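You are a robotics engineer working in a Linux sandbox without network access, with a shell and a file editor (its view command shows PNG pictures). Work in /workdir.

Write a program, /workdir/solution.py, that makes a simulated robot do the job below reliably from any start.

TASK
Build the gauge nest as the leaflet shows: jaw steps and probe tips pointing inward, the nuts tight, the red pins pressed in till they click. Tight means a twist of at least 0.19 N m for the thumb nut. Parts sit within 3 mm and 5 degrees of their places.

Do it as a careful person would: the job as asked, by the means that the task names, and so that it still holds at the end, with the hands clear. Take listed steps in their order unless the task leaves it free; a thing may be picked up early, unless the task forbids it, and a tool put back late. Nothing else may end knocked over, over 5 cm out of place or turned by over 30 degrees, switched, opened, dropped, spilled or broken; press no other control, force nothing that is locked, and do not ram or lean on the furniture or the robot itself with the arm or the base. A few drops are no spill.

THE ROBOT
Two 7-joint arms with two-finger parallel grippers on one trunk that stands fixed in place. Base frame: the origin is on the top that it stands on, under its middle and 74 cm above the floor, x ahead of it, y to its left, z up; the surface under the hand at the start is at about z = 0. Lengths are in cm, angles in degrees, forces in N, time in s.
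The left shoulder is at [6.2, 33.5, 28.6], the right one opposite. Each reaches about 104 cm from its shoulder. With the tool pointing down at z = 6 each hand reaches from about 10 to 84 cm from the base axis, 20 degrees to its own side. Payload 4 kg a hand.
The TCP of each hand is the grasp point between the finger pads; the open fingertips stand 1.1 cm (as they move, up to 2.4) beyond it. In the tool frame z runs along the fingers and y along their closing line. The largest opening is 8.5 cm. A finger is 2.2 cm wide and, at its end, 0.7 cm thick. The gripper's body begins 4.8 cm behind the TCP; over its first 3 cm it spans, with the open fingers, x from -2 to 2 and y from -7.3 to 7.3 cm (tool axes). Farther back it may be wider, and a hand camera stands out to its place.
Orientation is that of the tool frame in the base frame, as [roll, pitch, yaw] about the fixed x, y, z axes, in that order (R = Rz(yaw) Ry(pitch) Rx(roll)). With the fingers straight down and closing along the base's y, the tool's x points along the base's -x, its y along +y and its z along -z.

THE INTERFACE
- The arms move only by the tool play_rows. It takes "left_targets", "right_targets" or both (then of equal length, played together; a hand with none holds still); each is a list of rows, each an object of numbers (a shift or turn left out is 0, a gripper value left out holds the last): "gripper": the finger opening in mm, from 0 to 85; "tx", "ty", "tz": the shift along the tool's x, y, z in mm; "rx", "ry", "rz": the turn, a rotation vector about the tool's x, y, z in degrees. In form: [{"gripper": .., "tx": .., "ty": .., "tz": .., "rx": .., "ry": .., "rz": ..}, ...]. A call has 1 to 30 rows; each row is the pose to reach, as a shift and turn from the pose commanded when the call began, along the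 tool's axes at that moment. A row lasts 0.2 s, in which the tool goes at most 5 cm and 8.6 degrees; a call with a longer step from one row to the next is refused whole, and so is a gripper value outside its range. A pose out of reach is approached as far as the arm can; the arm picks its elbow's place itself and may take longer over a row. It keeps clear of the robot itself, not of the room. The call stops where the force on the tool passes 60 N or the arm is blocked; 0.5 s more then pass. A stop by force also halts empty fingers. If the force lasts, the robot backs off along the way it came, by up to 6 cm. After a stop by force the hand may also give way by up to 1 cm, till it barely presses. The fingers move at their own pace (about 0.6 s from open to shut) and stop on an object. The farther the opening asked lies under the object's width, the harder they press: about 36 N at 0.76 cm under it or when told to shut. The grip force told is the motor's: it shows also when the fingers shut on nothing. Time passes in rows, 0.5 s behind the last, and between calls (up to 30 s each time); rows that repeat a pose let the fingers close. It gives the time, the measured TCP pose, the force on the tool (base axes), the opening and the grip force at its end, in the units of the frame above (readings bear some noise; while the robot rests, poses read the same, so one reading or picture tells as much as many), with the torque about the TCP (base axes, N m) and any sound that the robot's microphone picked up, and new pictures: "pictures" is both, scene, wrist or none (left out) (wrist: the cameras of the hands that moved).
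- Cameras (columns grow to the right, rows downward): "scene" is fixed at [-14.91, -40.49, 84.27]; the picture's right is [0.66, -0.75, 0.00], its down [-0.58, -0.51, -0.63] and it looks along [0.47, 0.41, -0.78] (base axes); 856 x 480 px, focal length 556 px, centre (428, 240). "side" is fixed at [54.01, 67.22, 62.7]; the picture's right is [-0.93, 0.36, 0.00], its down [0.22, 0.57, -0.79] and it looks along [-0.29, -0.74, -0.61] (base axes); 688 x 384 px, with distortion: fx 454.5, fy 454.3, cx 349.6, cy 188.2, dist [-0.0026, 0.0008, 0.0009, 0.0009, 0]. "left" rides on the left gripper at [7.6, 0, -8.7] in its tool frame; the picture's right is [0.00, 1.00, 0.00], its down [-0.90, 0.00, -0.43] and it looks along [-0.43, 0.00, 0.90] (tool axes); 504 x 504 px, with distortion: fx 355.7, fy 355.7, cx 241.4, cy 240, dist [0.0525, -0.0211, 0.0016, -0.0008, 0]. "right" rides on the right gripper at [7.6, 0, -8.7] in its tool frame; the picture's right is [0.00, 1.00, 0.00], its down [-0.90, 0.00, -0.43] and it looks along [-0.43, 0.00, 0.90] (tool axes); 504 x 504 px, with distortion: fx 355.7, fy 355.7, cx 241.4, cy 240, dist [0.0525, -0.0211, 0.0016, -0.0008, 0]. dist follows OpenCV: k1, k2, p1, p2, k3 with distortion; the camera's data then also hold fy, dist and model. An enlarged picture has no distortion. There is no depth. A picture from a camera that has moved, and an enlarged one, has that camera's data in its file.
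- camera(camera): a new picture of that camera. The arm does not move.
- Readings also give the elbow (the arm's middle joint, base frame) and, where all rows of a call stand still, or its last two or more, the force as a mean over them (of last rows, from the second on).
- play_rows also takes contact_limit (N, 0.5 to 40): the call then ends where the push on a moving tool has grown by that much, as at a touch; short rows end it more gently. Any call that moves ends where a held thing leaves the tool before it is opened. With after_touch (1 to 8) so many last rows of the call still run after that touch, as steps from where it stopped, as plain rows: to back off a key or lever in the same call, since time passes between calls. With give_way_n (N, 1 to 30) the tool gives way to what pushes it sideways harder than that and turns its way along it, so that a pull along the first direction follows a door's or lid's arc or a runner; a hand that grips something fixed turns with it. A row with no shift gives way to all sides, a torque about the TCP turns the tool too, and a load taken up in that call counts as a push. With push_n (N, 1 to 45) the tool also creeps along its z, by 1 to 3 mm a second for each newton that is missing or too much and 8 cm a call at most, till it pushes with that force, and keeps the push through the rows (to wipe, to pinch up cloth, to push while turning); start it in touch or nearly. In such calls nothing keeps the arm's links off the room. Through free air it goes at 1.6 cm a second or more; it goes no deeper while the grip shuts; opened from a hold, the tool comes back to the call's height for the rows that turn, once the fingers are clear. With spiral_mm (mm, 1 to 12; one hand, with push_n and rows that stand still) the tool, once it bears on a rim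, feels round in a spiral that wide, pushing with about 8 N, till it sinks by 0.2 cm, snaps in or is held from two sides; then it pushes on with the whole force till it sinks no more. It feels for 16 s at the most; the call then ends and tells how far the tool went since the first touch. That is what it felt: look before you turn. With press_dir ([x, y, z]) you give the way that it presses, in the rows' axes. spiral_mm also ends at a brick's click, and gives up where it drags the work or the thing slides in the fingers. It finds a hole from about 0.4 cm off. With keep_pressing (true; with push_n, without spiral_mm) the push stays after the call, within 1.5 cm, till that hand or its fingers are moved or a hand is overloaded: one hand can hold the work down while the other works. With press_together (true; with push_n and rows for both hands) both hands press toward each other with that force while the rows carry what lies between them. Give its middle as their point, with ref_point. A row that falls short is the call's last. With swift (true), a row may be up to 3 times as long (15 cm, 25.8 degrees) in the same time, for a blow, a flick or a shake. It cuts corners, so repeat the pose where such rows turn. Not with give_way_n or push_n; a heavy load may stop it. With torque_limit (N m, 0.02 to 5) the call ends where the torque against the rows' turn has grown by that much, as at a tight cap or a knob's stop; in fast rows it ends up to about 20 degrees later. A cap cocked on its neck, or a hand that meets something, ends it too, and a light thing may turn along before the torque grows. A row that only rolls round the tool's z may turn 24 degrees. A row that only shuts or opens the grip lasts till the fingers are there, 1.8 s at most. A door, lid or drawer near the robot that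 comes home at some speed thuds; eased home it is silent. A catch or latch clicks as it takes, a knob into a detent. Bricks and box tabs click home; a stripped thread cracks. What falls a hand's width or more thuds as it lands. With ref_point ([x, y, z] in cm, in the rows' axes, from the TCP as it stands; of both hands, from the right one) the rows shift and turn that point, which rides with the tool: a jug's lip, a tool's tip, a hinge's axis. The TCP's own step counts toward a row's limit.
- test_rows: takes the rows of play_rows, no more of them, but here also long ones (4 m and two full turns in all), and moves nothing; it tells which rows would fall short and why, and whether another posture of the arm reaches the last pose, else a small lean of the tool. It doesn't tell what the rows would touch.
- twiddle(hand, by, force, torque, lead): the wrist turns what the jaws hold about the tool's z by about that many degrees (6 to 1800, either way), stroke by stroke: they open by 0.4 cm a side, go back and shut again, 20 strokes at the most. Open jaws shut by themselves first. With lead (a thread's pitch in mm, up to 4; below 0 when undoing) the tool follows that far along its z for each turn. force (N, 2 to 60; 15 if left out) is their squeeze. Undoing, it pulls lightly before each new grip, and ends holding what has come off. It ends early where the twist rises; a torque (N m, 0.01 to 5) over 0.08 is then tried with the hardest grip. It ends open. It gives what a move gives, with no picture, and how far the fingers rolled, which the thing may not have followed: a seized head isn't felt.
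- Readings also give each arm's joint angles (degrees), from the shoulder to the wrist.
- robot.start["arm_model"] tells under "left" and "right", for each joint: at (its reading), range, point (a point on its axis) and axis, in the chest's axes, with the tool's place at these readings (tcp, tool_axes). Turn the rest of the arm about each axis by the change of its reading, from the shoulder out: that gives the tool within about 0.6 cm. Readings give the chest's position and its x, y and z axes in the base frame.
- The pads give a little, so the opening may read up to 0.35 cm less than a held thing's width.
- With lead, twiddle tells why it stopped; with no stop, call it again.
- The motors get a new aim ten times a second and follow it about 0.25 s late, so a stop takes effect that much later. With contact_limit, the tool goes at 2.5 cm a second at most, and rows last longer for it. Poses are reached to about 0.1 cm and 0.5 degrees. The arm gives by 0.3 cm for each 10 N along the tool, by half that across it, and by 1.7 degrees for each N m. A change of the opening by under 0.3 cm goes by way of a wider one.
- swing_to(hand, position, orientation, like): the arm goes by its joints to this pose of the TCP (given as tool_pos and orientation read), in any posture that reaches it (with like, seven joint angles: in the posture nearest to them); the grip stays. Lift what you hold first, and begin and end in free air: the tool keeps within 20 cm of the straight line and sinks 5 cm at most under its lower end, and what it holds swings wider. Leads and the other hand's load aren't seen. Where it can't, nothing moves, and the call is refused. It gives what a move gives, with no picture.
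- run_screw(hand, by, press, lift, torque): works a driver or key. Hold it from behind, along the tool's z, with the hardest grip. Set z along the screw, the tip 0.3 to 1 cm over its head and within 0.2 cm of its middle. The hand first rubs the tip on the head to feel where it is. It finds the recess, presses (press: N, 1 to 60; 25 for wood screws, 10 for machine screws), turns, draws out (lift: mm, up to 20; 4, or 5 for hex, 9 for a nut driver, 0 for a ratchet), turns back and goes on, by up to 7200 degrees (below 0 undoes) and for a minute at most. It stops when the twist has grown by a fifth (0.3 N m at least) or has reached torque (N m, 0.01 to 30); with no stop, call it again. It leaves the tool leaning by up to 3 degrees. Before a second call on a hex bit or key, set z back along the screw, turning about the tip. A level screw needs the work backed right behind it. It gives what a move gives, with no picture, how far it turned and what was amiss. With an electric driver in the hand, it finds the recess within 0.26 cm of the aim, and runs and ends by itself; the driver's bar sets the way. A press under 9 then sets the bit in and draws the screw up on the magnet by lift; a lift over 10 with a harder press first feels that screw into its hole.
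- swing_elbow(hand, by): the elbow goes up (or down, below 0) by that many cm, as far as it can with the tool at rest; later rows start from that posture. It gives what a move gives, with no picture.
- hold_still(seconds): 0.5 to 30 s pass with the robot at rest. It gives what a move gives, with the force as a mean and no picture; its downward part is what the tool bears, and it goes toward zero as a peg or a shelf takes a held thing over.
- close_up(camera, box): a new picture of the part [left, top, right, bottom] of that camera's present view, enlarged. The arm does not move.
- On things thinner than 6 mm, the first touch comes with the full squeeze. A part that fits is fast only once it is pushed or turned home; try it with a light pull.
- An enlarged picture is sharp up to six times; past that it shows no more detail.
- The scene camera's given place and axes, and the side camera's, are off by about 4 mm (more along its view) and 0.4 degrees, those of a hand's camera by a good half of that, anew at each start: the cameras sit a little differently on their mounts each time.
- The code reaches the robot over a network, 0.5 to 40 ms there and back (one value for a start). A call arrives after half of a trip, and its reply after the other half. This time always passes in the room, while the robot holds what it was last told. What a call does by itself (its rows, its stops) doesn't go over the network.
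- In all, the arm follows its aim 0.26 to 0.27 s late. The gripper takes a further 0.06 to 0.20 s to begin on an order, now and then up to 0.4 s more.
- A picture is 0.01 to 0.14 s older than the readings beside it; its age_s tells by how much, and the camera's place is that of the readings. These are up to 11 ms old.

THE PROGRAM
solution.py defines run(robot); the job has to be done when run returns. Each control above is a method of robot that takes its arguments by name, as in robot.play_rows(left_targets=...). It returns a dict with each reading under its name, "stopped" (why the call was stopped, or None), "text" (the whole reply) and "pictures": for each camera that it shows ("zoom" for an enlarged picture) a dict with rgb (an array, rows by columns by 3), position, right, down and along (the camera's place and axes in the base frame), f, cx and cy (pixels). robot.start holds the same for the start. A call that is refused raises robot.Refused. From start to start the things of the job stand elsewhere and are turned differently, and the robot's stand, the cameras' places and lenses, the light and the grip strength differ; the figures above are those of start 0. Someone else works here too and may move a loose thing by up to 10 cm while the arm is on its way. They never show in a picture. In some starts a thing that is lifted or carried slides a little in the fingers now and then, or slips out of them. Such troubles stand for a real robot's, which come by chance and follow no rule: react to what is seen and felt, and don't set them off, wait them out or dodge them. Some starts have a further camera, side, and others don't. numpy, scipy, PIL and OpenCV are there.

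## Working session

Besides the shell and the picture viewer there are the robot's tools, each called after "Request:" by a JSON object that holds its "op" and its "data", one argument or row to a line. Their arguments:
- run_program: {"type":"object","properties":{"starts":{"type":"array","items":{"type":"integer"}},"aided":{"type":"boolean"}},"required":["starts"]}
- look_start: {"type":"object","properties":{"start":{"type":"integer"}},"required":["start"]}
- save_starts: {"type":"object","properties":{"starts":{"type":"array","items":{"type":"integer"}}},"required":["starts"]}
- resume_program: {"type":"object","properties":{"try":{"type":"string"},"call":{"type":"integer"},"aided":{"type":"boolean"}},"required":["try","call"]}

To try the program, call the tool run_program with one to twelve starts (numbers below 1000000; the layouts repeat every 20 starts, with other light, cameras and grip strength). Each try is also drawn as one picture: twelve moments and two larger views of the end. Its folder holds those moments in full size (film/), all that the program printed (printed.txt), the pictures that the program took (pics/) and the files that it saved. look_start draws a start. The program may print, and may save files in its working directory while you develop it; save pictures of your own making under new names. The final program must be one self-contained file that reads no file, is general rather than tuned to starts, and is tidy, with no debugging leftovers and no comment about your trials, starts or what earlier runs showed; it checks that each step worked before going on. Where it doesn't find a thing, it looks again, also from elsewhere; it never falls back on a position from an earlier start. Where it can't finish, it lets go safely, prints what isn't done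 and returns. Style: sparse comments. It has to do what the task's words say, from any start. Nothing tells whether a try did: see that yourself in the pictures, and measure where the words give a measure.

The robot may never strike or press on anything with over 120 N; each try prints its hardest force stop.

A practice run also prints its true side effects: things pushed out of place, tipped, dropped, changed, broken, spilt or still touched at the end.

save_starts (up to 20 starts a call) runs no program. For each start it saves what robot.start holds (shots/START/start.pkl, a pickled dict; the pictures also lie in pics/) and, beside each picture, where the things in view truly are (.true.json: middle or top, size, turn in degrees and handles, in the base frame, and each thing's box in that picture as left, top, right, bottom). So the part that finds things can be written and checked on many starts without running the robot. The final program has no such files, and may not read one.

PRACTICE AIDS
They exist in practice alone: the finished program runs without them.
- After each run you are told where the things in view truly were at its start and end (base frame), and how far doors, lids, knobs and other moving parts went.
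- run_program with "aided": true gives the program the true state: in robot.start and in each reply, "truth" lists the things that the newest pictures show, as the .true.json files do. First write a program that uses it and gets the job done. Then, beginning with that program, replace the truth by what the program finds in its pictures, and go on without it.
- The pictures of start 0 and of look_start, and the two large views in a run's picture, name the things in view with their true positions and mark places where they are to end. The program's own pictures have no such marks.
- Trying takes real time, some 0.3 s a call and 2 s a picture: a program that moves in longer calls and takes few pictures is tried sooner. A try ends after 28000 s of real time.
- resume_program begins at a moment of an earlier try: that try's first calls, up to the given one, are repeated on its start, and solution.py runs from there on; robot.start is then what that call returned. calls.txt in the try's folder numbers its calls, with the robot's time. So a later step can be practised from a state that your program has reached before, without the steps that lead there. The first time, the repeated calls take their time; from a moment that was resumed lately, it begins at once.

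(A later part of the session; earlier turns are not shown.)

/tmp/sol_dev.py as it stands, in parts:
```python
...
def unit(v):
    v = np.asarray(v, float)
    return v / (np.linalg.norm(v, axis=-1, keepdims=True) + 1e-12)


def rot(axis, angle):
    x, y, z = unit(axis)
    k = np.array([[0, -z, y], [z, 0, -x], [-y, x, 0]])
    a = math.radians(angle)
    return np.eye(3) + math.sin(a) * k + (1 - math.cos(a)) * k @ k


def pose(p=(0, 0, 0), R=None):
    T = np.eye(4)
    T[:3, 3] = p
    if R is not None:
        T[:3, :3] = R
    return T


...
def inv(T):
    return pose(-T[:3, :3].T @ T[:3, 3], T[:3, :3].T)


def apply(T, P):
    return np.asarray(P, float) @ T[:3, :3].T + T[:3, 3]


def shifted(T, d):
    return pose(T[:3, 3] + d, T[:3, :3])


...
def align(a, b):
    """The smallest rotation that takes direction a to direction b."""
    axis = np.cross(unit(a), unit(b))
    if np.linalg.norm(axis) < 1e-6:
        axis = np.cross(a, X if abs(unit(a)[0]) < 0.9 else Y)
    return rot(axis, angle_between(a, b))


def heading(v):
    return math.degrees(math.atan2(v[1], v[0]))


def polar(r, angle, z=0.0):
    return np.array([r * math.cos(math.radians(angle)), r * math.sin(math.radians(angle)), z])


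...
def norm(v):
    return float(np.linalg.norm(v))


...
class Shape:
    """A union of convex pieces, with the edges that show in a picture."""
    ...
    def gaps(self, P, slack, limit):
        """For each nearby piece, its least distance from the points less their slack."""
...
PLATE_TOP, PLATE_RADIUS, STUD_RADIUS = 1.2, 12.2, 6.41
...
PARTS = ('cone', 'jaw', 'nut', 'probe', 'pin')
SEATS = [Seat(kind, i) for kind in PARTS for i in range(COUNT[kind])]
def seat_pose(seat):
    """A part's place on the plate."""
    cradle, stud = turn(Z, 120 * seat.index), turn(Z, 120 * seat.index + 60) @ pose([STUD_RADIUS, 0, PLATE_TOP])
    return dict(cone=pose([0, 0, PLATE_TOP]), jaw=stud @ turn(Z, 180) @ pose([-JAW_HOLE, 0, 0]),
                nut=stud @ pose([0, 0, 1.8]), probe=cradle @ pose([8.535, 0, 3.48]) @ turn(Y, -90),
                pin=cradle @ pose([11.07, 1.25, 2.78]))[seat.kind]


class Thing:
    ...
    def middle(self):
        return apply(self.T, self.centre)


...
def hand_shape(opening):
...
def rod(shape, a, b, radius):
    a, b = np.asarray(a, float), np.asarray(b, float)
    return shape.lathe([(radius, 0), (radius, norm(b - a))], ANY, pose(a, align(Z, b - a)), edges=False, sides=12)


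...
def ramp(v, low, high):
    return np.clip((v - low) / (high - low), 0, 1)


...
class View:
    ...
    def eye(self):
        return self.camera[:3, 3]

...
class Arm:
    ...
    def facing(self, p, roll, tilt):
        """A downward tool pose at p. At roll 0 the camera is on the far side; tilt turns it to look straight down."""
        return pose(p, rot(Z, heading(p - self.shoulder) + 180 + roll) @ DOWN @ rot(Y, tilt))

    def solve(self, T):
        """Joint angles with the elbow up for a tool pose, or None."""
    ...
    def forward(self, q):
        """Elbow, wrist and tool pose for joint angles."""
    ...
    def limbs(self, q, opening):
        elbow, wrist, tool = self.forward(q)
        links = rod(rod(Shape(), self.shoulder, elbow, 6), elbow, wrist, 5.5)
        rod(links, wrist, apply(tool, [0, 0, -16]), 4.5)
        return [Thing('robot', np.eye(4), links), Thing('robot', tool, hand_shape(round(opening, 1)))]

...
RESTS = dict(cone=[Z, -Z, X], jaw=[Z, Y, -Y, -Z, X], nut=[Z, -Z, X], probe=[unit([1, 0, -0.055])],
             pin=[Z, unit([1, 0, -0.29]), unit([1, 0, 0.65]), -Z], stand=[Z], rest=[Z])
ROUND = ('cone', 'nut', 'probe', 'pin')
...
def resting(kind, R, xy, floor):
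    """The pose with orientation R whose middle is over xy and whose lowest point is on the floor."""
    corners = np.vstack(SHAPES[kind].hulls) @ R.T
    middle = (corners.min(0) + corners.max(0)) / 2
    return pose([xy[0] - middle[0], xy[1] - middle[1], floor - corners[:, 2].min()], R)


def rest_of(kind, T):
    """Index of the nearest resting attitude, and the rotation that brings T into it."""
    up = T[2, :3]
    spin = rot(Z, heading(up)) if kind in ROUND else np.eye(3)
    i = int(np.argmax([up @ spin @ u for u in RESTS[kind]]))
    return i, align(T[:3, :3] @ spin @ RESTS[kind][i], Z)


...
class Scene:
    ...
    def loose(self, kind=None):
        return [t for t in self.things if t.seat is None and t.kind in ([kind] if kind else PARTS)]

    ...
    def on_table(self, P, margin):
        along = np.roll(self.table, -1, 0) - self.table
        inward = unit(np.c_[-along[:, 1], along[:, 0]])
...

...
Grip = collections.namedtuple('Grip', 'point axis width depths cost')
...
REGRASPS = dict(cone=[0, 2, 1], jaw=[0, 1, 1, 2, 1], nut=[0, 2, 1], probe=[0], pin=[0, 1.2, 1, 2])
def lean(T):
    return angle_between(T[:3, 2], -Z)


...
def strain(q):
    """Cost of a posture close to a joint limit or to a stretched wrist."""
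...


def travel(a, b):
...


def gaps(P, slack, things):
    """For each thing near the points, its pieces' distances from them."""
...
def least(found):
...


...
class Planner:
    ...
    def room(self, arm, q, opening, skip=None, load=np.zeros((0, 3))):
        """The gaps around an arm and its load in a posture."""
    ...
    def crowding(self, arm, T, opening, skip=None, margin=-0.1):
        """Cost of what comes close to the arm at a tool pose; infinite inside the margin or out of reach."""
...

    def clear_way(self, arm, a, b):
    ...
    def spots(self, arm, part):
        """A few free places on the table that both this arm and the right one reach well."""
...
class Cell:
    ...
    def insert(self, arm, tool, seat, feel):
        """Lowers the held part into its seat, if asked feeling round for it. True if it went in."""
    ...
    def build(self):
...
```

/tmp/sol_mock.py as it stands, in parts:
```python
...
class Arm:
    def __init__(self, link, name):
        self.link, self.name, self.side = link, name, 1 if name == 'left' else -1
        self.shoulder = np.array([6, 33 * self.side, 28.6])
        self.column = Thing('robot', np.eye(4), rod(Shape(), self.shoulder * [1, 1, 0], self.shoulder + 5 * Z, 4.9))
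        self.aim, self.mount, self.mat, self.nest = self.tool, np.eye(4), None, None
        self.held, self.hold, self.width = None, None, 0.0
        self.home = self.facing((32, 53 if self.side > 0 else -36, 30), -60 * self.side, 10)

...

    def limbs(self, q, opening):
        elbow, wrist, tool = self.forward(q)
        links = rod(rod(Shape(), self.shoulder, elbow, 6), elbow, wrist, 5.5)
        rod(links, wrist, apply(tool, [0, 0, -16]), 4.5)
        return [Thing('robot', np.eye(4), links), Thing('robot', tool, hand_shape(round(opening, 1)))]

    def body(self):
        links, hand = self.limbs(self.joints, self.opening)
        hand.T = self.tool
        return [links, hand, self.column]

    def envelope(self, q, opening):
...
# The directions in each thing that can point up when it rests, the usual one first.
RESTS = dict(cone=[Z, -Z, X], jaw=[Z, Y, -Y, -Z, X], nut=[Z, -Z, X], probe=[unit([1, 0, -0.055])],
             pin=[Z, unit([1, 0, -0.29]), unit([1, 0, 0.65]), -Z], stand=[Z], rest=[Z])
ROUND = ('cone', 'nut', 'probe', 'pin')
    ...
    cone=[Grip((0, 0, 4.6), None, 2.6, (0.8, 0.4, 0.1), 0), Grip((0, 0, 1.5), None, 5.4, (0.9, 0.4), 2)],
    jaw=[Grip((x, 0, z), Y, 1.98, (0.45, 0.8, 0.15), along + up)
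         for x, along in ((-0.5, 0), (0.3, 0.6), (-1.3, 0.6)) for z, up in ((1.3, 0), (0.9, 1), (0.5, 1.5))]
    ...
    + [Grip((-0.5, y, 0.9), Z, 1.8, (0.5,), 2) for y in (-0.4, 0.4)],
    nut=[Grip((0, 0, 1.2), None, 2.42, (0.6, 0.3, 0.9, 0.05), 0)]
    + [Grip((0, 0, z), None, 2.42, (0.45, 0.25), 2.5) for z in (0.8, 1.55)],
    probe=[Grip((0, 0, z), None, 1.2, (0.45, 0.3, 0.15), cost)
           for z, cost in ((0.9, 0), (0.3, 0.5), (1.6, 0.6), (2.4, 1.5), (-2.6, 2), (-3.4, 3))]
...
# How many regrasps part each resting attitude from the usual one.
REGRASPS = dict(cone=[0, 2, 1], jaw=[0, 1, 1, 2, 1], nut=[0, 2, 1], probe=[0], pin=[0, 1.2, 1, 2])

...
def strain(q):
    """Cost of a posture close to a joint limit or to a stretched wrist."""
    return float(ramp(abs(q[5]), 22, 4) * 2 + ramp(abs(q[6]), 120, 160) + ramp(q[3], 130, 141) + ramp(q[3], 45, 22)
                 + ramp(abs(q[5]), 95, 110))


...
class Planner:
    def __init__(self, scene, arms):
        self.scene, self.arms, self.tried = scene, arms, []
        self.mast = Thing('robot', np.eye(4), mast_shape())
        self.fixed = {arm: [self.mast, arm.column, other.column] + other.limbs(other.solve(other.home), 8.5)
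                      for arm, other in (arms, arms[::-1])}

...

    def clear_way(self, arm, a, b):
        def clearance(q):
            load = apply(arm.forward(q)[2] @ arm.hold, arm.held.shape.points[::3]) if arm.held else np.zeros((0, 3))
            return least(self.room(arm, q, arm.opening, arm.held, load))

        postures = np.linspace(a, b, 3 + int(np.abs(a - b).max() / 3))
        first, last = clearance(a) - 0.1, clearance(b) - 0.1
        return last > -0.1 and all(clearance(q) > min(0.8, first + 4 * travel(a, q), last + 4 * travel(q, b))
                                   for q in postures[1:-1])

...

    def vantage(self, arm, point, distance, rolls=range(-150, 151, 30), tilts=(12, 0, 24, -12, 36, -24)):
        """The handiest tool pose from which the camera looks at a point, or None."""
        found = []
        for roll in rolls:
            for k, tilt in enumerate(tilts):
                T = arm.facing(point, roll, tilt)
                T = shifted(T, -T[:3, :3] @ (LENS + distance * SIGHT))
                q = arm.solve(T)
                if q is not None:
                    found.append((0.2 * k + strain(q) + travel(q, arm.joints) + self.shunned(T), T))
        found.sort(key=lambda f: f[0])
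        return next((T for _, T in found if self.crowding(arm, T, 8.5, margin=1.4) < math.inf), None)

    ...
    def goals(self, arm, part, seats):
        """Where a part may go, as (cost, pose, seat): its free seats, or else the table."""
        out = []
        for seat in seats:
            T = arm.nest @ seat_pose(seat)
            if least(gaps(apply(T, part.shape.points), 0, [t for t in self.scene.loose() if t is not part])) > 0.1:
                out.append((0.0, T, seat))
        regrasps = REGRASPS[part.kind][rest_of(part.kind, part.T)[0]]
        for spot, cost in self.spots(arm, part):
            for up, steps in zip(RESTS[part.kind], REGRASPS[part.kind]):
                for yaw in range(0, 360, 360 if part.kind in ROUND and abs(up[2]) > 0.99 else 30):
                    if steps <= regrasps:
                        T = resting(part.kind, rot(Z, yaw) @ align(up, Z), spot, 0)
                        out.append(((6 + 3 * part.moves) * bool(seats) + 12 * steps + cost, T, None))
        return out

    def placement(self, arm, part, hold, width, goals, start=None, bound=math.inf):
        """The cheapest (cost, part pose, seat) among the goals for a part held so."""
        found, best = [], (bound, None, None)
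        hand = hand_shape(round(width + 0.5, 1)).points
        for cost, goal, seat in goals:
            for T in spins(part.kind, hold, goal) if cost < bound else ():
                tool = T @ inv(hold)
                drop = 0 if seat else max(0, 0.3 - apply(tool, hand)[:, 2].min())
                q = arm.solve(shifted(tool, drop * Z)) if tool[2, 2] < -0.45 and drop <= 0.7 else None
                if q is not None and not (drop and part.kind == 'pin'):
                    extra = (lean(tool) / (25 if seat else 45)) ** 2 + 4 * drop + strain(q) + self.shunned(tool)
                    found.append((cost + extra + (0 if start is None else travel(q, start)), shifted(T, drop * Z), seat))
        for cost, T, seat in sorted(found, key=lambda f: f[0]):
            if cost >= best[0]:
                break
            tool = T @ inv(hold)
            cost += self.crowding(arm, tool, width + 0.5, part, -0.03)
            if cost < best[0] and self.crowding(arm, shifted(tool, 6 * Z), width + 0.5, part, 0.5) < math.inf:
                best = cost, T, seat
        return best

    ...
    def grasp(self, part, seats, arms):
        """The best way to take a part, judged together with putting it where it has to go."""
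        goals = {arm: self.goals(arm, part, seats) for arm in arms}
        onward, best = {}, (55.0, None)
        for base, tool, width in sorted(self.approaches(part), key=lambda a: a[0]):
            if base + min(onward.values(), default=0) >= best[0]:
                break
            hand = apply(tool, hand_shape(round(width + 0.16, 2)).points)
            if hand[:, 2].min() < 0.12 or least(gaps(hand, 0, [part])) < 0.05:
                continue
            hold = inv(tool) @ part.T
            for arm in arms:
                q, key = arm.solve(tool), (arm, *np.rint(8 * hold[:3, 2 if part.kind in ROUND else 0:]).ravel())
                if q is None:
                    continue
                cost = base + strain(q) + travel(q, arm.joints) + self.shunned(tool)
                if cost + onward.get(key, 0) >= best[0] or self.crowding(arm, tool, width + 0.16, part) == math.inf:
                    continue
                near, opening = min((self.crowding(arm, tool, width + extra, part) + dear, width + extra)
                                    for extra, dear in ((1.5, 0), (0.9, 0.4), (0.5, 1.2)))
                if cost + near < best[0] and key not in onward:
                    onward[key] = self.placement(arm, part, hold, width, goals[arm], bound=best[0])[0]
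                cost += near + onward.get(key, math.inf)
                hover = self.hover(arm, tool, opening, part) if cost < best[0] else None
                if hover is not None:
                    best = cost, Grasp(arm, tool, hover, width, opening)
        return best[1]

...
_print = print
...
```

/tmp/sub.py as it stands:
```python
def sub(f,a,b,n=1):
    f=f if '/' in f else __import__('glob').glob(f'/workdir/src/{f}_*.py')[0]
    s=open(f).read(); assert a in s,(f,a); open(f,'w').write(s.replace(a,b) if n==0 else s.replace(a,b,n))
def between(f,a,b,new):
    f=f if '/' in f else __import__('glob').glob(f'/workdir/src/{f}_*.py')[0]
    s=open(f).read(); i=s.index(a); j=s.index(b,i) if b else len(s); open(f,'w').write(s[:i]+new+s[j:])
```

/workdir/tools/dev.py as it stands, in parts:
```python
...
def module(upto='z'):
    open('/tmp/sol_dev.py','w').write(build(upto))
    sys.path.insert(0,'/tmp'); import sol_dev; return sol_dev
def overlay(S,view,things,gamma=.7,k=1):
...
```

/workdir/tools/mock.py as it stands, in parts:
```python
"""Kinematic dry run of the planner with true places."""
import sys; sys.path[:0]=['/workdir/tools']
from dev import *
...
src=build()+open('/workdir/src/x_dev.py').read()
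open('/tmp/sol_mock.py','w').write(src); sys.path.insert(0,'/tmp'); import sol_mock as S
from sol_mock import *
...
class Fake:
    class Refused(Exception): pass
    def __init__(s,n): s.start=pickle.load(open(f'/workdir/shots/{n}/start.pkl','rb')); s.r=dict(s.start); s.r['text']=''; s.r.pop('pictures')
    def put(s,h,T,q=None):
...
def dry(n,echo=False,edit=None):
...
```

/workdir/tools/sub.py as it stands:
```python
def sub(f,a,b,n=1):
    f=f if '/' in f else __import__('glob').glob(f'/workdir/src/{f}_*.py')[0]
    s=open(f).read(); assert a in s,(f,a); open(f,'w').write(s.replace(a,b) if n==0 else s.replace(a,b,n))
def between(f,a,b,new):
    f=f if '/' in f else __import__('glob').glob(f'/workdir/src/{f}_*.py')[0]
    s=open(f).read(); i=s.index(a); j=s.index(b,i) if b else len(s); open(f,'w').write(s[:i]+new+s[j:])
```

```bash
cd /workdir; export OMP_NUM_THREADS=1 OPENBLAS_NUM_THREADS=1; cp -r src src_013; cat > /tmp/e.py <<'E'
import sys; sys.path[:0]=['/workdir/tools']
from sub import *
sub('d',"self.facing((32, 53 if self.side > 0 else -36, 30), -60 * self.side, 10)","self.facing((32, 53, 34) if self.side > 0 else (33, -43, 46), -60 * self.side, 10)")
sub('d','''    def limbs(self, q, opening):
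        elbow, wrist, tool = self.forward(q)
        links = rod(rod(Shape(), self.shoulder, elbow, 6), elbow, wrist, 5.5)
        rod(links, wrist, apply(tool, [0, 0, -16]), 4.5)
        return [Thing('robot', np.eye(4), links), Thing('robot', tool, hand_shape(round(opening, 1)))]

    def body(self):
        links, hand = self.limbs(self.joints, self.opening)
        hand.T = self.tool
        return [links, hand, self.column]
''','''    def limbs(self, q, radii, end):
        """Upper arm, forearm and wrist as rods, up to a place on the tool's axis."""
        elbow, wrist, tool = self.forward(q)
        joints, links = [self.shoulder, elbow, wrist, apply(tool, end * Z)], Shape()
        for a, b, radius in zip(joints, joints[1:], radii):
            rod(links, a, b, radius)
        return Thing('robot', np.eye(4), links)

    def body(self):
        hand = Thing('robot', self.tool, hand_shape(round(self.opening, 1)))
        return [self.limbs(self.joints, (6, 5.5, 4.5), -16), hand, self.column]
''')
sub('f',"[self.mast, arm.column, other.column] + other.limbs(other.solve(other.home), 8.5)","[self.mast, arm.column, other.column, other.limbs(other.solve(other.home), (8, 8, 11), 4)]")
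between('f','    def clear_way','    def vantage','''    def clear_way(self, arm, a, b, margin):
        """Whether an arm keeps the margin between two postures, or what it has of it at their ends."""
        def clearance(q):
            load = apply(arm.forward(q)[2] @ arm.hold, arm.held.shape.points[::3]) if arm.held else np.zeros((0, 3))
            return least(self.room(arm, q, arm.opening, arm.held, load))

        postures = np.linspace(a, b, 3 + int(np.abs(a - b).max() / 3))
        first, last = clearance(a) - 0.25, clearance(b) - 0.25
        return last > -0.25 and all(clearance(q) > min(margin, first + 6 * travel(a, q), last + 6 * travel(q, b))
                                    for q in postures[1:-1])

    def exits(self, arm, T, q, margin):
        """Clear ways from a pose to more open ones: up, in toward the shoulder, or aside."""
        yield [], q
        inward = heading(arm.shoulder - T[:3, 3])
        shifts = [polar(r, inward, up) for r, up in ((0, 3), (0, 7), (0, 12), (0, 20), (8, 7), (16, 14), (26, 22))]
        for shift in shifts + [polar(10, inward + a, 12) for a in (60, -60, 120, -120, 180)]:
            poses = [shifted(T, 3 * Z)] * bool(shift[:2].any()) + [shifted(T, shift)]
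            qs = [q] + [arm.solve(P) for P in poses]
            if all(b is not None for b in qs) and all(self.clear_way(arm, a, b, margin) for a, b in zip(qs, qs[1:])):
                yield poses, qs[-1]

    def route(self, arm, T):
        """The poses through which an arm swings to T without a touch, or None."""
        q = arm.solve(T)
        for margin in (0.8, 0.2) if q is not None else ():
            if self.clear_way(arm, arm.joints, q, margin):
                return [T]
            starts, ends = list(self.exits(arm, arm.aim, arm.joints, margin)), list(self.exits(arm, T, q, margin))
            ways = [(travel(arm.joints, a) + travel(a, b) + travel(b, q) + 0.1 * len(out + back), a, b, out + back[::-1])
                    for out, a in starts for back, b in ends]
            for _, a, b, way in sorted(ways, key=lambda w: w[0]):
                if self.clear_way(arm, a, b, margin):
                    return way + [T]
        return None

''')
sub('f','''    """Cost of a posture close to a joint limit or to a stretched wrist."""''','''    """Cost of a posture close to a joint limit, with a stretched wrist or across the other arm."""''')
sub('f',"+ ramp(abs(q[5]), 95, 110))","+ ramp(abs(q[5]), 95, 110) + 1.5 * ramp(q[0], 45, 90))")
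sub('f','''                for yaw in range(0, 360, 360 if part.kind in ROUND and abs(up[2]) > 0.99 else 30):
                    if steps <= regrasps:
                        T = resting(part.kind, rot(Z, yaw) @ align(up, Z), spot, 0)
                        out.append(((6 + 3 * part.moves) * bool(seats) + 12 * steps + cost, T, None))
''','''                idle = (3 * part.moves + 24 * (steps > 0)) * (steps == regrasps)
                for yaw in range(0, 360, 360 if part.kind in ROUND and abs(up[2]) > 0.99 else 30):
                    if steps <= regrasps:
                        T = resting(part.kind, rot(Z, yaw) @ align(up, Z), spot, 0)
                        out.append(((6 + idle) * bool(seats) + 5 * steps + cost, T, None))
''')
sub('f',"onward, best = {}, (55.0, None)","onward, best = {}, (65.0, None)")
sub('f',"1.98, (0.45, 0.8, 0.15)","1.98, (0.55, 0.85, 0.3, 0.15)")
sub('f',"2.42, (0.6, 0.3, 0.9, 0.05)","2.42, (0.8, 0.55, 0.3, 0.05)")
sub('f',"Grip((0, 0, z), None, 1.2, (0.45, 0.3, 0.15), cost)","Grip((0, 0, z), None, 1.2, (0.55, 0.35, 0.15), cost)")
E
python /tmp/e.py; cat > tools/flip.py <<'E'
"""All kinds in all attitudes at random places: how many picks until seated (kinematic)."""
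import sys; sys.path[:0]=['/workdir/tools']
import mock; from mock import *
def edit(seed):
    def f(sc):
        rng=np.random.default_rng(seed); cnt=collections.Counter()
        for t in sc.things:
            if t.kind in PARTS and t.kind!='probe' and t.T[2,3]<.5:
                n=len(RESTS[t.kind]); i=1+(cnt[t.kind]+seed)%(n-1); cnt[t.kind]+=1
                t.T=resting(t.kind,rot(Z,rng.uniform(0,360))@align(RESTS[t.kind][i],Z),t.middle,0)
    return f
for n in sys.argv[1:]: dry(int(n),edit=edit(int(n)))
E
(timeout 550 python tools/flip.py 0 1 > /tmp/f0.txt 2>&1 &) ; timeout 550 python tools/flip.py 2 3 2>&1 | tail; cat /tmp/f0.txt | tail
```

```text
FATAL too many steps went wrong
2 open 13 free 58 picks 13 troubles 44 sim 756 cpu 511
FATAL too many steps went wrong
0 open 13 free 60 picks 11 troubles 54 sim 727 cpu 198
```

```bash
cd /workdir; pgrep -af flip.py; pkill -f flip.py; cat /tmp/f0.txt | tail -3; for n in 0 2; do grep -E ' (move|free|deliver|set_down) |TROUBLE|<- grasp' /tmp/mock$n.txt | sed 's/  */ /g' | cut -c1-150 | head -22; echo; done
```

```text
FATAL too many steps went wrong
0 open 13 free 60 picks 11 troubles 54 sim 727 cpu 198
 68.6 #19 <- grasp probe[21.53,8.41,2.0]h-158e0s0.00 G(right P[20.67,8.06,4.07]y112t0 w1.2 o2.7) cpu3.8
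 68.6 #19 move probe[21.53,8.41,2.0]h-158e0s0.00 [] G(right P[20.67,8.06,4.07]y112t0 w1.2 o2.7)
 81.1 #21 <- grasp probe[21.53,8.41,2.0]h-158e0s0.00 G(right P[20.67,8.06,4.07]y112t0 w1.2 o2.7) cpu1.4
 87.1 #27 deliver right []
 92.8 #29 set_down right P[38.99,-38.34,2.8]y-60t3
 94.6 #31 <- set_down True cpu0.0
 98.4 #35 <- grasp probe[31.87,16.22,2.4]h-26e0s0.00 G(left P[32.71,15.81,4.47]y-116t0 w1.2 o2.7) cpu3.1
 98.4 #35 move probe[31.87,16.22,2.4]h-26e0s0.00 [] G(left P[32.71,15.81,4.47]y-116t0 w1.2 o2.7)
 105.6 #37 <- grasp probe[31.87,16.22,2.4]h-26e0s0.00 G(left P[32.71,15.81,4.47]y-116t0 w1.2 o2.7) cpu0.8
 112.0 #43 deliver left []
 114.1 #44 set_down left P[26.99,-11.66,2.8]y-120t3
 115.9 #46 <- set_down True cpu0.0
 119.5 #50 <- grasp cone[42.3,-24.6,2.6]a1h49e-90s0.00 G(right P[42.3,-24.6,4.82]y-41t0 w5.4 o6.9) cpu1.1
 119.5 #50 move cone[42.3,-24.6,2.6]a1h49e-90s0.00 [cone0] G(right P[42.3,-24.6,4.82]y-41t0 w5.4 o6.9)
 128.3 #53 <- grasp cone[42.3,-24.6,2.6]a1h49e-90s0.00 G(right P[42.3,-24.6,4.82]y-41t0 w5.4 o6.9) cpu0.3
 134.5 #59 deliver right [cone0]
 135.7 #60 set_down right P[38.0,-25.0,4.82]y-45t0
 137.6 #62 <- set_down True cpu0.0
 140.6 #65 <- grasp cone[38.0,-25.0,2.6]a1h-180e-90s1.00 G(right P[38.0,-25.0,4.82]y-75t0 w5.4 o6.9) cpu0.6
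 140.6 #65 move cone[38.0,-25.0,2.6]a1h-180e-90s1.00 [cone0] G(right P[38.0,-25.0,4.82]y-75t0 w5.4 o6.9)
 142.6 #66 <- grasp cone[38.0,-25.0,2.6]a1h-180e-90s1.00 G(right P[38.0,-25.0,4.82]y-90t0 w5.4 o6.9) cpu0.4
 149.0 #72 deliver right [cone0]

 76.9 #19 <- grasp probe[30.01,16.83,1.4]h-107e0s0.00 G(left P[30.32,17.85,3.52]y-17t0 w1.67 o3.2) cpu5.8
 76.9 #19 move probe[30.01,16.83,1.4]h-107e0s0.00 [] G(left P[30.32,17.85,3.52]y-17t0 w1.67 o3.2)
 78.4 #20 <- grasp probe[30.01,16.83,1.4]h-107e0s0.00 G(left P[30.32,17.85,3.52]y-17t0 w1.67 o3.2) cpu3.3
 85.0 #26 deliver left []
 86.3 #27 set_down left P[38.0,21.94,2.96]y0t3
 88.1 #29 <- set_down True cpu0.0
 91.9 #33 <- grasp probe[45.32,8.13,1.5]h-121e0s0.00 G(left P[45.3,7.05,3.5]y-31t15 w1.2 o2.7) cpu4.5
 91.9 #33 move probe[45.32,8.13,1.5]h-121e0s0.00 [] G(left P[45.3,7.05,3.5]y-31t15 w1.2 o2.7)
 95.4 #35 <- grasp probe[45.32,8.13,1.5]h-121e0s0.00 G(left P[45.3,7.05,3.5]y-31t15 w1.2 o2.7) cpu2.7
 101.3 #41 deliver left []
 103.5 #42 set_down left P[44.0,17.94,2.8]y0t3
 105.3 #44 <- set_down True cpu0.0
 109.0 #48 <- grasp pin[40.19,0.43,1.11]a1h-160e-16s0.00 None cpu1.3
 109.0 #48 free pin[40.19,0.43,1.11]a1h-160e-16s0.00 []
 111.3 #50 <- grasp pin[40.19,0.43,1.11]a1h-160e-16s0.00 None cpu1.3
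 111.3 #50 !! TROUBLE no way to take the pin
 111.3 #50 <- grasp pin[40.19,0.43,1.11]a1h-160e-16s0.00 None cpu1.3
 111.3 #50 free pin[40.19,0.43,1.11]a1h-160e-16s0.00 []
 112.7 #51 <- grasp pin[40.19,0.43,1.11]a1h-160e-16s0.00 None cpu1.3
 112.7 #51 !! TROUBLE no way to take the pin
 112.7 #51 <- grasp pin[40.19,0.43,1.11]a1h-160e-16s0.00 None cpu1.3
 112.7 #51 free pin[40.19,0.43,1.11]a1h-160e-16s0.00 []
```

```bash
cd /workdir; export OMP_NUM_THREADS=1 OPENBLAS_NUM_THREADS=1; cat > /tmp/e.py <<'E'
import sys; sys.path[:0]=['/workdir/tools']
from sub import *
sub('f',"if base + min(onward.values(), default=0) >= best[0]:","if base + min(min(onward.values(), default=0), 3) >= best[0]:")
sub('f','''                drop = 0 if seat else max(0, 0.3 - apply(tool, hand)[:, 2].min())
                q = arm.solve(shifted(tool, drop * Z)) if tool[2, 2] < -0.45 and drop <= 0.7 else None
''','''                if tool[2, 2] > -0.45:
                    continue
                drop = 0 if seat else max(0, 0.3 - (hand @ tool[2, :3]).min() - tool[2, 3])
                q = arm.solve(shifted(tool, drop * Z)) if drop <= 0.7 else None
''')
sub('e','''RESTS = dict(cone=[Z, -Z, X], jaw=[Z, Y, -Y, -Z, X], nut=[Z, -Z, X], probe=[unit([1, 0, -0.055])],
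             pin=[Z, unit([1, 0, -0.29]), unit([1, 0, 0.65]), -Z], stand=[Z], rest=[Z])''',
'''RESTS = dict(cone=[Z, X, unit([1, 0, -0.56]), -Z], jaw=[Z, Y, -Y, -Z, X], nut=[Z, unit([1, 0, 0.74]), X, -Z],
             probe=[unit([1, 0, -0.055])], pin=[Z, unit([1, 0, -0.29]), unit([1, 0, 0.65]), -Z], stand=[Z], rest=[Z])''')
sub('f',"REGRASPS = dict(cone=[0, 2, 1], jaw=[0, 1, 1, 2, 1], nut=[0, 2, 1], probe=[0], pin=[0, 1.2, 1, 2])",
"REGRASPS = dict(cone=[0, 1, 1.5, 2], jaw=[0, 1, 1, 2, 1], nut=[0, 0.6, 1, 2], probe=[0], pin=[0, 1.2, 1, 2])")
E
python /tmp/e.py; cat > tools/flip.py <<'E'
"""One part of a kind in each attitude at a free random place: picks until seated (kinematic)."""
import sys; sys.path[:0]=['/workdir/tools']
import mock; from mock import *
def edit(seed,kind,i):
    def f(sc):
        rng=np.random.default_rng(seed*10+i); seen=False
        for s in SEATS:
            t=sc.loose(s.kind)[-1]
            if s.kind==kind and not seen: seen=t; sc.things.remove(t)
            elif PARTS.index(s.kind)<=PARTS.index(kind): t.T,t.seat,t.fast=sc.plate.T@seat_pose(s),s,True
            else: t.T,t.seat,t.fast=pose([200,0,0]),s,True
        while True:
            seen.T=resting(kind,rot(Z,rng.uniform(0,360))@align(RESTS[kind][i],Z),sc.plate.T[:3,3]+[rng.uniform(-18,22),rng.uniform(-45,25),0],0)
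            if least(gaps(apply(seen.T,seen.shape.points),0,sc.things))>.3 and norm(seen.middle[:2])>9 and norm(seen.middle[:2]-[6,33])>9 and norm(seen.middle[:2]-[6,-33])>9: break
        sc.things.append(seen); S._print(kind,i,seen.middle.round(),end=' ')
    return f
Cell.verify=lambda s:None
for n in sys.argv[2:]:
    for kind in sys.argv[1].split(','):
        for i in range(1,len(RESTS[kind])): dry(int(n),edit=edit(int(n),kind,i)); open(f'/tmp/flip_{n}{kind}{i}.txt','w').write('\n'.join(S._log))
E
(timeout 500 python tools/flip.py cone,jaw 0 1 > /tmp/f0.txt 2>&1 &) ; timeout 500 python tools/flip.py nut,pin 0 1 2>&1 | tail -14; sleep 5; cat /tmp/f0.txt | tail -14
```

```text
  File "/tmp/sol_mock.py", line 722, in fingers
    self.play([{'gripper': float(np.clip(10 * opening, 0, 85))}], self.aim)
    ~~~~~~~~~^^^^^^^^^^^^^^^^^^^^^^^^^^^^^^^^^^^^^^^^^^^^^^^^^^^^^^^^^^^^^^
  File "/tmp/sol_mock.py", line 692, in play
    return self.moved(self.link.call('play_rows', **{f'{self.name}_targets': rows}, **options), target)
                      ~~~~~~~~~~~~~~^^^^^^^^^^^^^^^^^^^^^^^^^^^^^^^^^^^^^^^^^^^^^^^^^^^^^^^^^^
  File "/tmp/sol_mock.py", line 597, in call
    reply = getattr(self.robot, control)(**arguments)
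  File "/tmp/sol_mock.py", line 1820, in call
    r = getattr(self.robot, name)(**k)
  File "/workdir/tools/mock.py", line 35, in play_rows
    if 'gripper' in r: s.r=dict(s.r); s.r[h+'_gripper_width']=max(r['gripper']/10,s.want if r['gripper']==0 else 0)
                                                                                  ^^^^^^
AttributeError: 'Fake' object has no attribute 'want'
cone 1 [ 48. -22.   3.] FATAL no free way for the right arm
0 open 0 free 0 picks 2 troubles 1 sim 119 cpu 33
cone 2 [ 12. -13.   2.] 0 open 0 free 0 picks 2 troubles 0 sim 120 cpu 31
cone 3 [14. -2.  3.] 0 open 0 free 0 picks 5 troubles 0 sim 183 cpu 65
jaw 1 [ 48. -22.   1.] 0 open 0 free 1 picks 3 troubles 1 sim 150 cpu 64
jaw 2 [ 12. -13.   1.] 0 open 0 free 0 picks 3 troubles 0 sim 132 cpu 50
```

```bash
cd /workdir; export OMP_NUM_THREADS=1 OPENBLAS_NUM_THREADS=1; sed -i 's/def __init__(s,n): s.start=/def __init__(s,n): s.want=0; s.start=/' tools/mock.py; sleep 120; cat /tmp/f0.txt | tail -14; f(){ grep -E ' (free|set_down|insert|withdraw) |TROUBLE|<- (grasp|shove)' $1 | grep -v '<- [is]' | sed 's/  */ /g' | cut -c1-150 | head -14; echo; }; f /tmp/flip_0cone1.txt; f /tmp/flip_0cone3.txt; f /tmp/flip_0jaw1.txt; f /tmp/flip_0jaw2.txt;  tail -5 /tmp/flip_0cone1.txt | cut -c1-150
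```

```text
cone 1 [ 48. -22.   3.] FATAL no free way for the right arm
0 open 0 free 0 picks 2 troubles 1 sim 119 cpu 33
cone 2 [ 12. -13.   2.] 0 open 0 free 0 picks 2 troubles 0 sim 120 cpu 31
cone 3 [14. -2.  3.] 0 open 0 free 0 picks 5 troubles 0 sim 183 cpu 65
jaw 1 [ 48. -22.   1.] 0 open 0 free 1 picks 3 troubles 1 sim 150 cpu 64
jaw 2 [ 12. -13.   1.] 0 open 0 free 0 picks 3 troubles 0 sim 132 cpu 50
jaw 3 [19. 24.  1.] 0 open 0 free 0 picks 7 troubles 0 sim 252 cpu 166
 68.6 #19 <- grasp cone[48.08,-21.81,2.7]a1h4e0s0.00 G(right P[50.57,-21.62,4.28]y-86t0 w2.6 o4.1) cpu6.7
 80.2 #21 <- grasp cone[48.08,-21.81,2.7]a1h4e0s0.00 G(right P[50.57,-21.62,4.28]y-86t0 w2.6 o4.1) cpu3.8
 87.8 #28 set_down right P[40.5,-25.0,4.28]y-90t0
 92.7 #33 <- grasp cone[38.0,-25.0,2.7]a1h0e0s1.00 G(right P[38.24,-25.0,3.74]y-90t35 w5.4 o6.9) cpu8.1
 96.0 #35 <- grasp cone[38.0,-25.0,2.7]a1h0e0s1.00 G(right P[38.24,-25.0,3.74]y-90t35 w5.4 o6.9) cpu5.0
 113.3 #46 insert right P[28.27,12.0,4.04]y15t55 cone0 False
 118.9 #52 !! TROUBLE no free way for the right arm

 68.6 #119 <- grasp cone[13.77,-1.68,2.6]a3h30e-90s0.00 G(right P[14.32,-2.01,4.62]y-120t35 w5.4 o6.9) cpu6.2
 81.3 #121 <- grasp cone[13.77,-1.68,2.6]a3h30e-90s0.00 G(right P[14.38,-1.85,4.62]y-105t35 w5.4 o6.9) cpu3.3
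 94.5 #129 set_down right P[10.36,19.64,3.34]y30t55
 99.3 #134 <- grasp cone[9.36,21.39,2.7]a1h120e-0s1.00 G(right P[8.45,22.96,4.34]y-150t24 w2.6 o4.1) cpu6.3
 104.1 #135 <- grasp cone[9.36,21.39,2.7]a1h120e-0s1.00 G(right P[8.45,22.96,4.34]y-150t24 w2.6 o4.1) cpu4.5
 112.4 #142 set_down right P[8.04,22.55,4.34]y-120t24
 116.9 #147 <- grasp cone[9.61,21.64,2.7]a1h150e-0s1.00 G(right P[10.77,20.98,3.79]y-120t12 w5.4 o6.9) cpu8.0
 119.2 #149 <- grasp cone[9.61,21.64,2.7]a1h150e-0s1.00 G(right P[10.77,20.98,3.79]y-120t12 w5.4 o6.9) cpu6.0
 126.0 #156 set_down right P[10.77,20.98,3.79]y-120t12
 130.6 #161 <- grasp cone[9.61,21.64,2.7]a1h150e-0s1.00 G(left P[11.37,20.63,4.03]y-120t35 w5.4 o6.9) cpu8.5
 142.5 #163 <- grasp cone[9.61,21.64,2.7]a1h150e-0s1.00 G(left P[11.37,20.63,4.03]y-120t35 w5.4 o6.9) cpu2.8
 152.1 #171 set_down left P[27.37,-6.63,4.03]y-60t35
 156.6 #176 <- grasp cone[25.61,-7.64,2.7]a1h-150e-0s1.00 G(left P[22.9,-9.21,4.32]y-60t35 w2.6 o4.1) cpu8.8
 161.1 #177 <- grasp cone[25.61,-7.64,2.7]a1h-150e-0s1.00 G(left P[22.9,-9.21,4.32]y-60t35 w2.6 o4.1) cpu5.9

 68.6 #211 <- grasp jaw[47.99,-21.91,0.98]a1h-176e0s0.00 G(right P[47.99,-22.19,2.88]y4t12 w4.76 o6.3) cpu13.6
 79.2 #213 <- grasp jaw[47.99,-21.91,0.98]a1h-176e0s0.00 G(right P[47.99,-22.19,2.88]y4t12 w4.76 o6.3) cpu9.3
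 86.7 #220 set_down right P[37.98,-25.28,2.88]y-0t12
 92.3 #226 <- grasp jaw[38.0,-25.0,0.98]a1h180e0s1.00 G(left P[37.98,-23.87,2.71]y180t45 w4.76 o6.3) cpu12.0
 95.4 #227 !! TROUBLE no free way for the left arm
 95.4 #227 PRINT Trying again: no free way for the left arm
 95.4 #227 <- grasp jaw[38.0,-25.0,0.98]a1h180e0s1.00 G(left P[37.98,-23.71,2.64]y-0t35 w4.76 o6.3) cpu13.2
 104.5 #230 <- grasp jaw[38.0,-25.0,0.98]a1h180e0s1.00 G(left P[37.98,-23.71,2.64]y-0t35 w4.76 o6.3) cpu5.4
 116.6 #238 set_down left P[37.19,-23.55,2.37]y-150t55
 122.1 #244 <- grasp jaw[38.0,-25.0,1.08]h30e-0s1.00 G(left P[37.96,-25.02,3.54]y-60t12 w1.98 o3.5) cpu2.9
 127.6 #245 <- grasp jaw[38.0,-25.0,1.08]h30e-0s1.00 G(left P[37.96,-25.02,3.54]y-60t12 w1.98 o3.5) cpu1.2
 139.6 #252 insert left P[30.72,17.71,4.56]y150t12 jaw0 False

 68.6 #278 <- grasp jaw[12.21,-12.6,0.98]a2h68e0s0.00 G(left P[13.06,-12.93,2.88]y-112t12 w4.76 o6.3) cpu11.6
 71.5 #279 <- grasp jaw[12.21,-12.6,0.98]a2h68e0s0.00 G(left P[13.06,-12.93,2.88]y-112t12 w4.76 o6.3) cpu10.0
 79.1 #286 set_down left P[26.52,-6.52,2.88]y-60t12
 84.6 #292 <- grasp jaw[25.73,-7.0,0.98]a2h120e0s1.00 G(left P[24.74,-7.55,2.71]y-60t45 w4.76 o6.3) cpu13.5
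 88.3 #293 <- grasp jaw[25.73,-7.0,0.98]a2h120e0s1.00 G(left P[24.74,-7.55,2.71]y-60t45 w4.76 o6.3) cpu7.8
 99.9 #301 set_down left P[27.49,-6.12,2.52]y-60t45
 105.2 #307 <- grasp jaw[26.0,-7.0,1.39]h120e-0s1.00 G(left P[26.24,-7.42,3.89]y-150t0 w1.98 o3.5) cpu2.6
 107.8 #308 <- grasp jaw[26.0,-7.0,1.39]h120e-0s1.00 G(left P[26.24,-7.42,3.89]y-150t0 w1.98 o3.5) cpu0.7
 119.1 #316 insert left P[30.94,18.09,4.61]y-30t0 jaw0 False

 118.9 #52       . play_rows right 2  [28.27,12.0,11.79] F [0.0,-0.7,-0.1] w 6.0 
 118.9 #52       confirm right cone[28.0,13.0,3.8]s1.00
 118.9 #52 withdraw
 118.9 #52   go right P[33.0,-43.0,46.0]y-50t10
 118.9 #52     !! TROUBLE no free way for the right arm
```

```bash
cd /workdir; export OMP_NUM_THREADS=1 OPENBLAS_NUM_THREADS=1; pkill -f flip.py; cat > /tmp/e.py <<'E'
import sys; sys.path[:0]=['/workdir/tools']
from sub import *
between('f','    def exits','    def route','''    def exits(self, arm, T, q, margin):
        """Clear ways from a pose to more open ones: up, in toward the shoulder or aside, and then upright."""
        yield [], q
        inward, upright = heading(arm.shoulder - T[:3, 3]), align(T[:3, 2], -Z) @ T[:3, :3]
        shifts = [polar(r, inward, up) for r, up in ((0, 3), (0, 7), (0, 12), (0, 20), (8, 7), (16, 14), (26, 22))]
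        for shift in shifts + [polar(10, inward + a, 12) for a in (60, -60, 120, -120, 180)]:
            for R in [T[:3, :3]] + [upright] * (shift[2] > 10 and lean(T) > 20):
                poses = [shifted(T, 3 * Z)] * bool(shift[:2].any()) + [pose(T[:3, 3] + shift, R)]
                qs = [q] + [arm.solve(P) for P in poses]
                if all(b is not None for b in qs) and all(self.clear_way(arm, *ab, margin) for ab in zip(qs, qs[1:])):
                    yield poses, qs[-1]

''')
between('f','    def spots','    def placement','''    def spots(self, arm, part):
        """A few free places on the table that this arm reaches well, each with a cost."""
        P = np.stack(np.meshgrid(np.arange(10, 60, 2.0), np.arange(-45, 50, 2.0), [0.0]), -1).reshape(-1, 3)
        P = P[self.scene.on_table(P, 10)]
        taken = np.vstack([apply(t.T, t.shape.points[::2])[:, :2] for t in self.scene.things if t is not part])
        posts = np.array([[0, 0]] + [a.shoulder[:2] for a in self.arms])
        room = np.minimum(cKDTree(taken).query(P[:, :2])[0] - max(1, part.size - 1.4), cKDTree(posts).query(P[:, :2])[0] - 14)
        worth = np.minimum(room, 6) - 0.03 * np.linalg.norm(P - part.middle, axis=1)
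        worth -= 9 * (np.linalg.norm(P - self.scene.plate.T[:3, 3], axis=1) < PLATE_RADIUS + 4)
        worth -= 9 * (apply(inv(self.scene.leaflet.T), P)[:, 1] > -3)
        worth -= 0.4 * np.maximum(abs(np.linalg.norm((P - arm.shoulder)[:, :2], axis=1) - 44) - 16, 0)
        chosen = []
        for i in np.argsort(-worth):
            if len(chosen) < 4 and room[i] > 2.5 and all(norm(P[i] - p) > 10 for p, _ in chosen):
                chosen.append((P[i], 0.5 * (worth.max() - worth[i])))
        return chosen

    def awkwardness(self, part, T):
        """Cost of taking a part that lies at T with the hand slanted so that it can then be stood upright."""
        if part.kind == 'probe' or abs(T[2, 2]) > 0.99:
            return 0.0
        z, y, costs = -unit(Z + T[:3, 2]), unit(np.cross(Z, T[:3, 2])), [12]
        for arm, k in itertools.product(self.arms, (1, -1)):
            tool = pose(apply(T, part.centre) - 2.2 * z + 0.5 * Z, np.c_[np.cross(k * y, z), k * y, z])
            cost = self.crowding(arm, tool, 2 * part.size + 1.5, part, 0.05)
            if cost < math.inf and self.crowding(arm, shifted(tool, 6 * Z - 6 * z), 8.5, part, 1.0) < math.inf:
                costs.append(cost + strain(arm.solve(tool)))
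        return min(costs)

    def goals(self, arm, part, seats):
        """Where a part may go, as (cost, pose, seat): its free seats, or else the table."""
        out = []
        for seat in seats:
            T = arm.nest @ seat_pose(seat)
            if least(gaps(apply(T, part.shape.points), 0, [t for t in self.scene.loose() if t is not part])) > 0.1:
                out.append((0.0, T, seat))
        regrasps = REGRASPS[part.kind][rest_of(part.kind, part.T)[0]]
        for spot, cost in self.spots(arm, part):
            for up, steps in zip(RESTS[part.kind], REGRASPS[part.kind]):
                idle = (3 * part.moves + 24 * (steps > 0)) * (steps == regrasps)
                for yaw in range(0, 360, 360 if part.kind in ROUND and abs(up[2]) > 0.99 else 30):
                    if steps <= regrasps:
                        T = resting(part.kind, rot(Z, yaw) @ align(up, Z), spot, 0)
                        out.append(((6 + idle) * bool(seats) + 5 * steps + cost + self.awkwardness(part, T), T, None))
        return out

''')
E
python /tmp/e.py; (timeout 570 python tools/flip.py cone,jaw 0 1 > /tmp/f0.txt 2>&1 &) ; timeout 560 python tools/flip.py nut,pin 0 1 2>&1 | tail -14; sleep 10; cat /tmp/f0.txt | tail -14
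```

```text
  File "/tmp/sol_mock.py", line 1525, in deliver
    self.go(arm, shifted(planned, (ENTRY[part.kind] + 1.2 if seat else 3.0) * Z))
    ~~~~~~~^^^^^^^^^^^^^^^^^^^^^^^^^^^^^^^^^^^^^^^^^^^^^^^^^^^^^^^^^^^^^^^^^^^^^^
  File "/tmp/sol_mock.py", line 1809, in g
    out = f(self, *a, **k)
  File "/tmp/sol_mock.py", line 1326, in go
    way = self.planner.route(arm, T)
  File "/tmp/sol_mock.py", line 1120, in route
    starts, ends = list(self.exits(arm, arm.aim, arm.joints, margin)), list(self.exits(arm, T, q, margin))
                   ~~~~^^^^^^^^^^^^^^^^^^^^^^^^^^^^^^^^^^^^^^^^^^^^^^
  File "/tmp/sol_mock.py", line 1108, in exits
    for R in [T[:3, :3]] + [upright] * (shift[2] > 10 and lean(T) > 20):
                           ~~~~~~~~~~^~~~~~~~~~~~~~~~~~~~~~~~~~~~~~~~~~
TypeError: can't multiply sequence by non-int of type 'numpy.bool'
Traceback (most recent call last):
  File "/workdir/tools/flip.py", line 17, in <module>
    Cell.verify=lambda s:None
    ^^^^
NameError: name 'Cell' is not defined
```

```bash
cd /workdir; export OMP_NUM_THREADS=1 OPENBLAS_NUM_THREADS=1; python - <<'E'
import sys; sys.path[:0]=['/workdir/tools']
from sub import *
sub('f',"for R in [T[:3, :3]] + [upright] * (shift[2] > 10 and lean(T) > 20):","for R in (T[:3, :3], upright) if shift[2] > 10 and lean(T) > 20 else (T[:3, :3],):")
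sub('tools/mock.py',"open('/tmp/sol_mock.py','w').write(src); sys.path.insert(0,'/tmp'); import sol_mock as S","import os; os.makedirs(f'/tmp/m{os.getpid()}',exist_ok=True); open(f'/tmp/m{os.getpid()}/sol_mock.py','w').write(src); sys.path.insert(0,f'/tmp/m{os.getpid()}'); import sol_mock as S")
sub('tools/dev.py',"""    open('/tmp/sol_dev.py','w').write(build(upto))
    sys.path.insert(0,'/tmp');""","""    import os; d=f'/tmp/m{os.getpid()}'; os.makedirs(d,exist_ok=True); open(d+'/sol_dev.py','w').write(build(upto))
    sys.path.insert(0,d);""")
E
rm -f /tmp/sol_mock.py /tmp/sol_dev.py; (timeout 570 python tools/flip.py cone,jaw 0 1 > /tmp/f0.txt 2>&1 &) ; timeout 560 python tools/flip.py nut,pin 0 1 2>&1 | tail -14; sleep 10; cat /tmp/f0.txt | tail -14
```

```text
nut 1 [ 48. -22.   1.] 0 open 0 free 0 picks 1 troubles 0 sim 115 cpu 12
nut 2 [ 12. -13.   1.] 0 open 0 free 0 picks 2 troubles 0 sim 122 cpu 36
nut 3 [19. 24.  1.] 0 open 0 free 0 picks 3 troubles 0 sim 174 cpu 60
pin 1 [ 48. -22.   1.] 0 open 0 free 0 picks 2 troubles 0 sim 125 cpu 13
pin 2 [ 12. -13.   1.] 0 open 0 free 0 picks 1 troubles 0 sim 93 cpu 17
pin 3 [19. 24.  2.] 0 open 0 free 0 picks 3 troubles 0 sim 165 cpu 42
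nut 1 [21. 28.  1.] 1 open 0 free 0 picks 1 troubles 0 sim 120 cpu 24
nut 2 [ 53. -24.   1.] 1 open 0 free 0 picks 1 troubles 0 sim 123 cpu 31
nut 3 [49. 20.  1.] 1 open 0 free 1 picks 2 troubles 0 sim 282 cpu 179
pin 1 [21. 28.  1.] 1 open 0 free 0 picks 2 troubles 0 sim 136 cpu 18
pin 2 [ 53. -24.   1.] 1 open 0 free 0 picks 1 troubles 0 sim 108 cpu 8
pin 3 [49. 20.  2.] 1 open 0 free 0 picks 2 troubles 0 sim 142 cpu 39
cone 1 [ 48. -22.   3.] 0 open 0 free 0 picks 2 troubles 1 sim 119 cpu 22
cone 2 [ 12. -13.   2.] 0 open 0 free 0 picks 2 troubles 0 sim 130 cpu 24
cone 3 [14. -2.  3.] 0 open 0 free 0 picks 2 troubles 0 sim 134 cpu 20
jaw 1 [ 48. -22.   1.] 0 open 0 free 0 picks 3 troubles 0 sim 152 cpu 44
jaw 2 [ 12. -13.   1.] 0 open 0 free 0 picks 3 troubles 0 sim 143 cpu 52
jaw 3 [19. 24.  1.] 0 open 0 free 0 picks 5 troubles 2 sim 211 cpu 131
```

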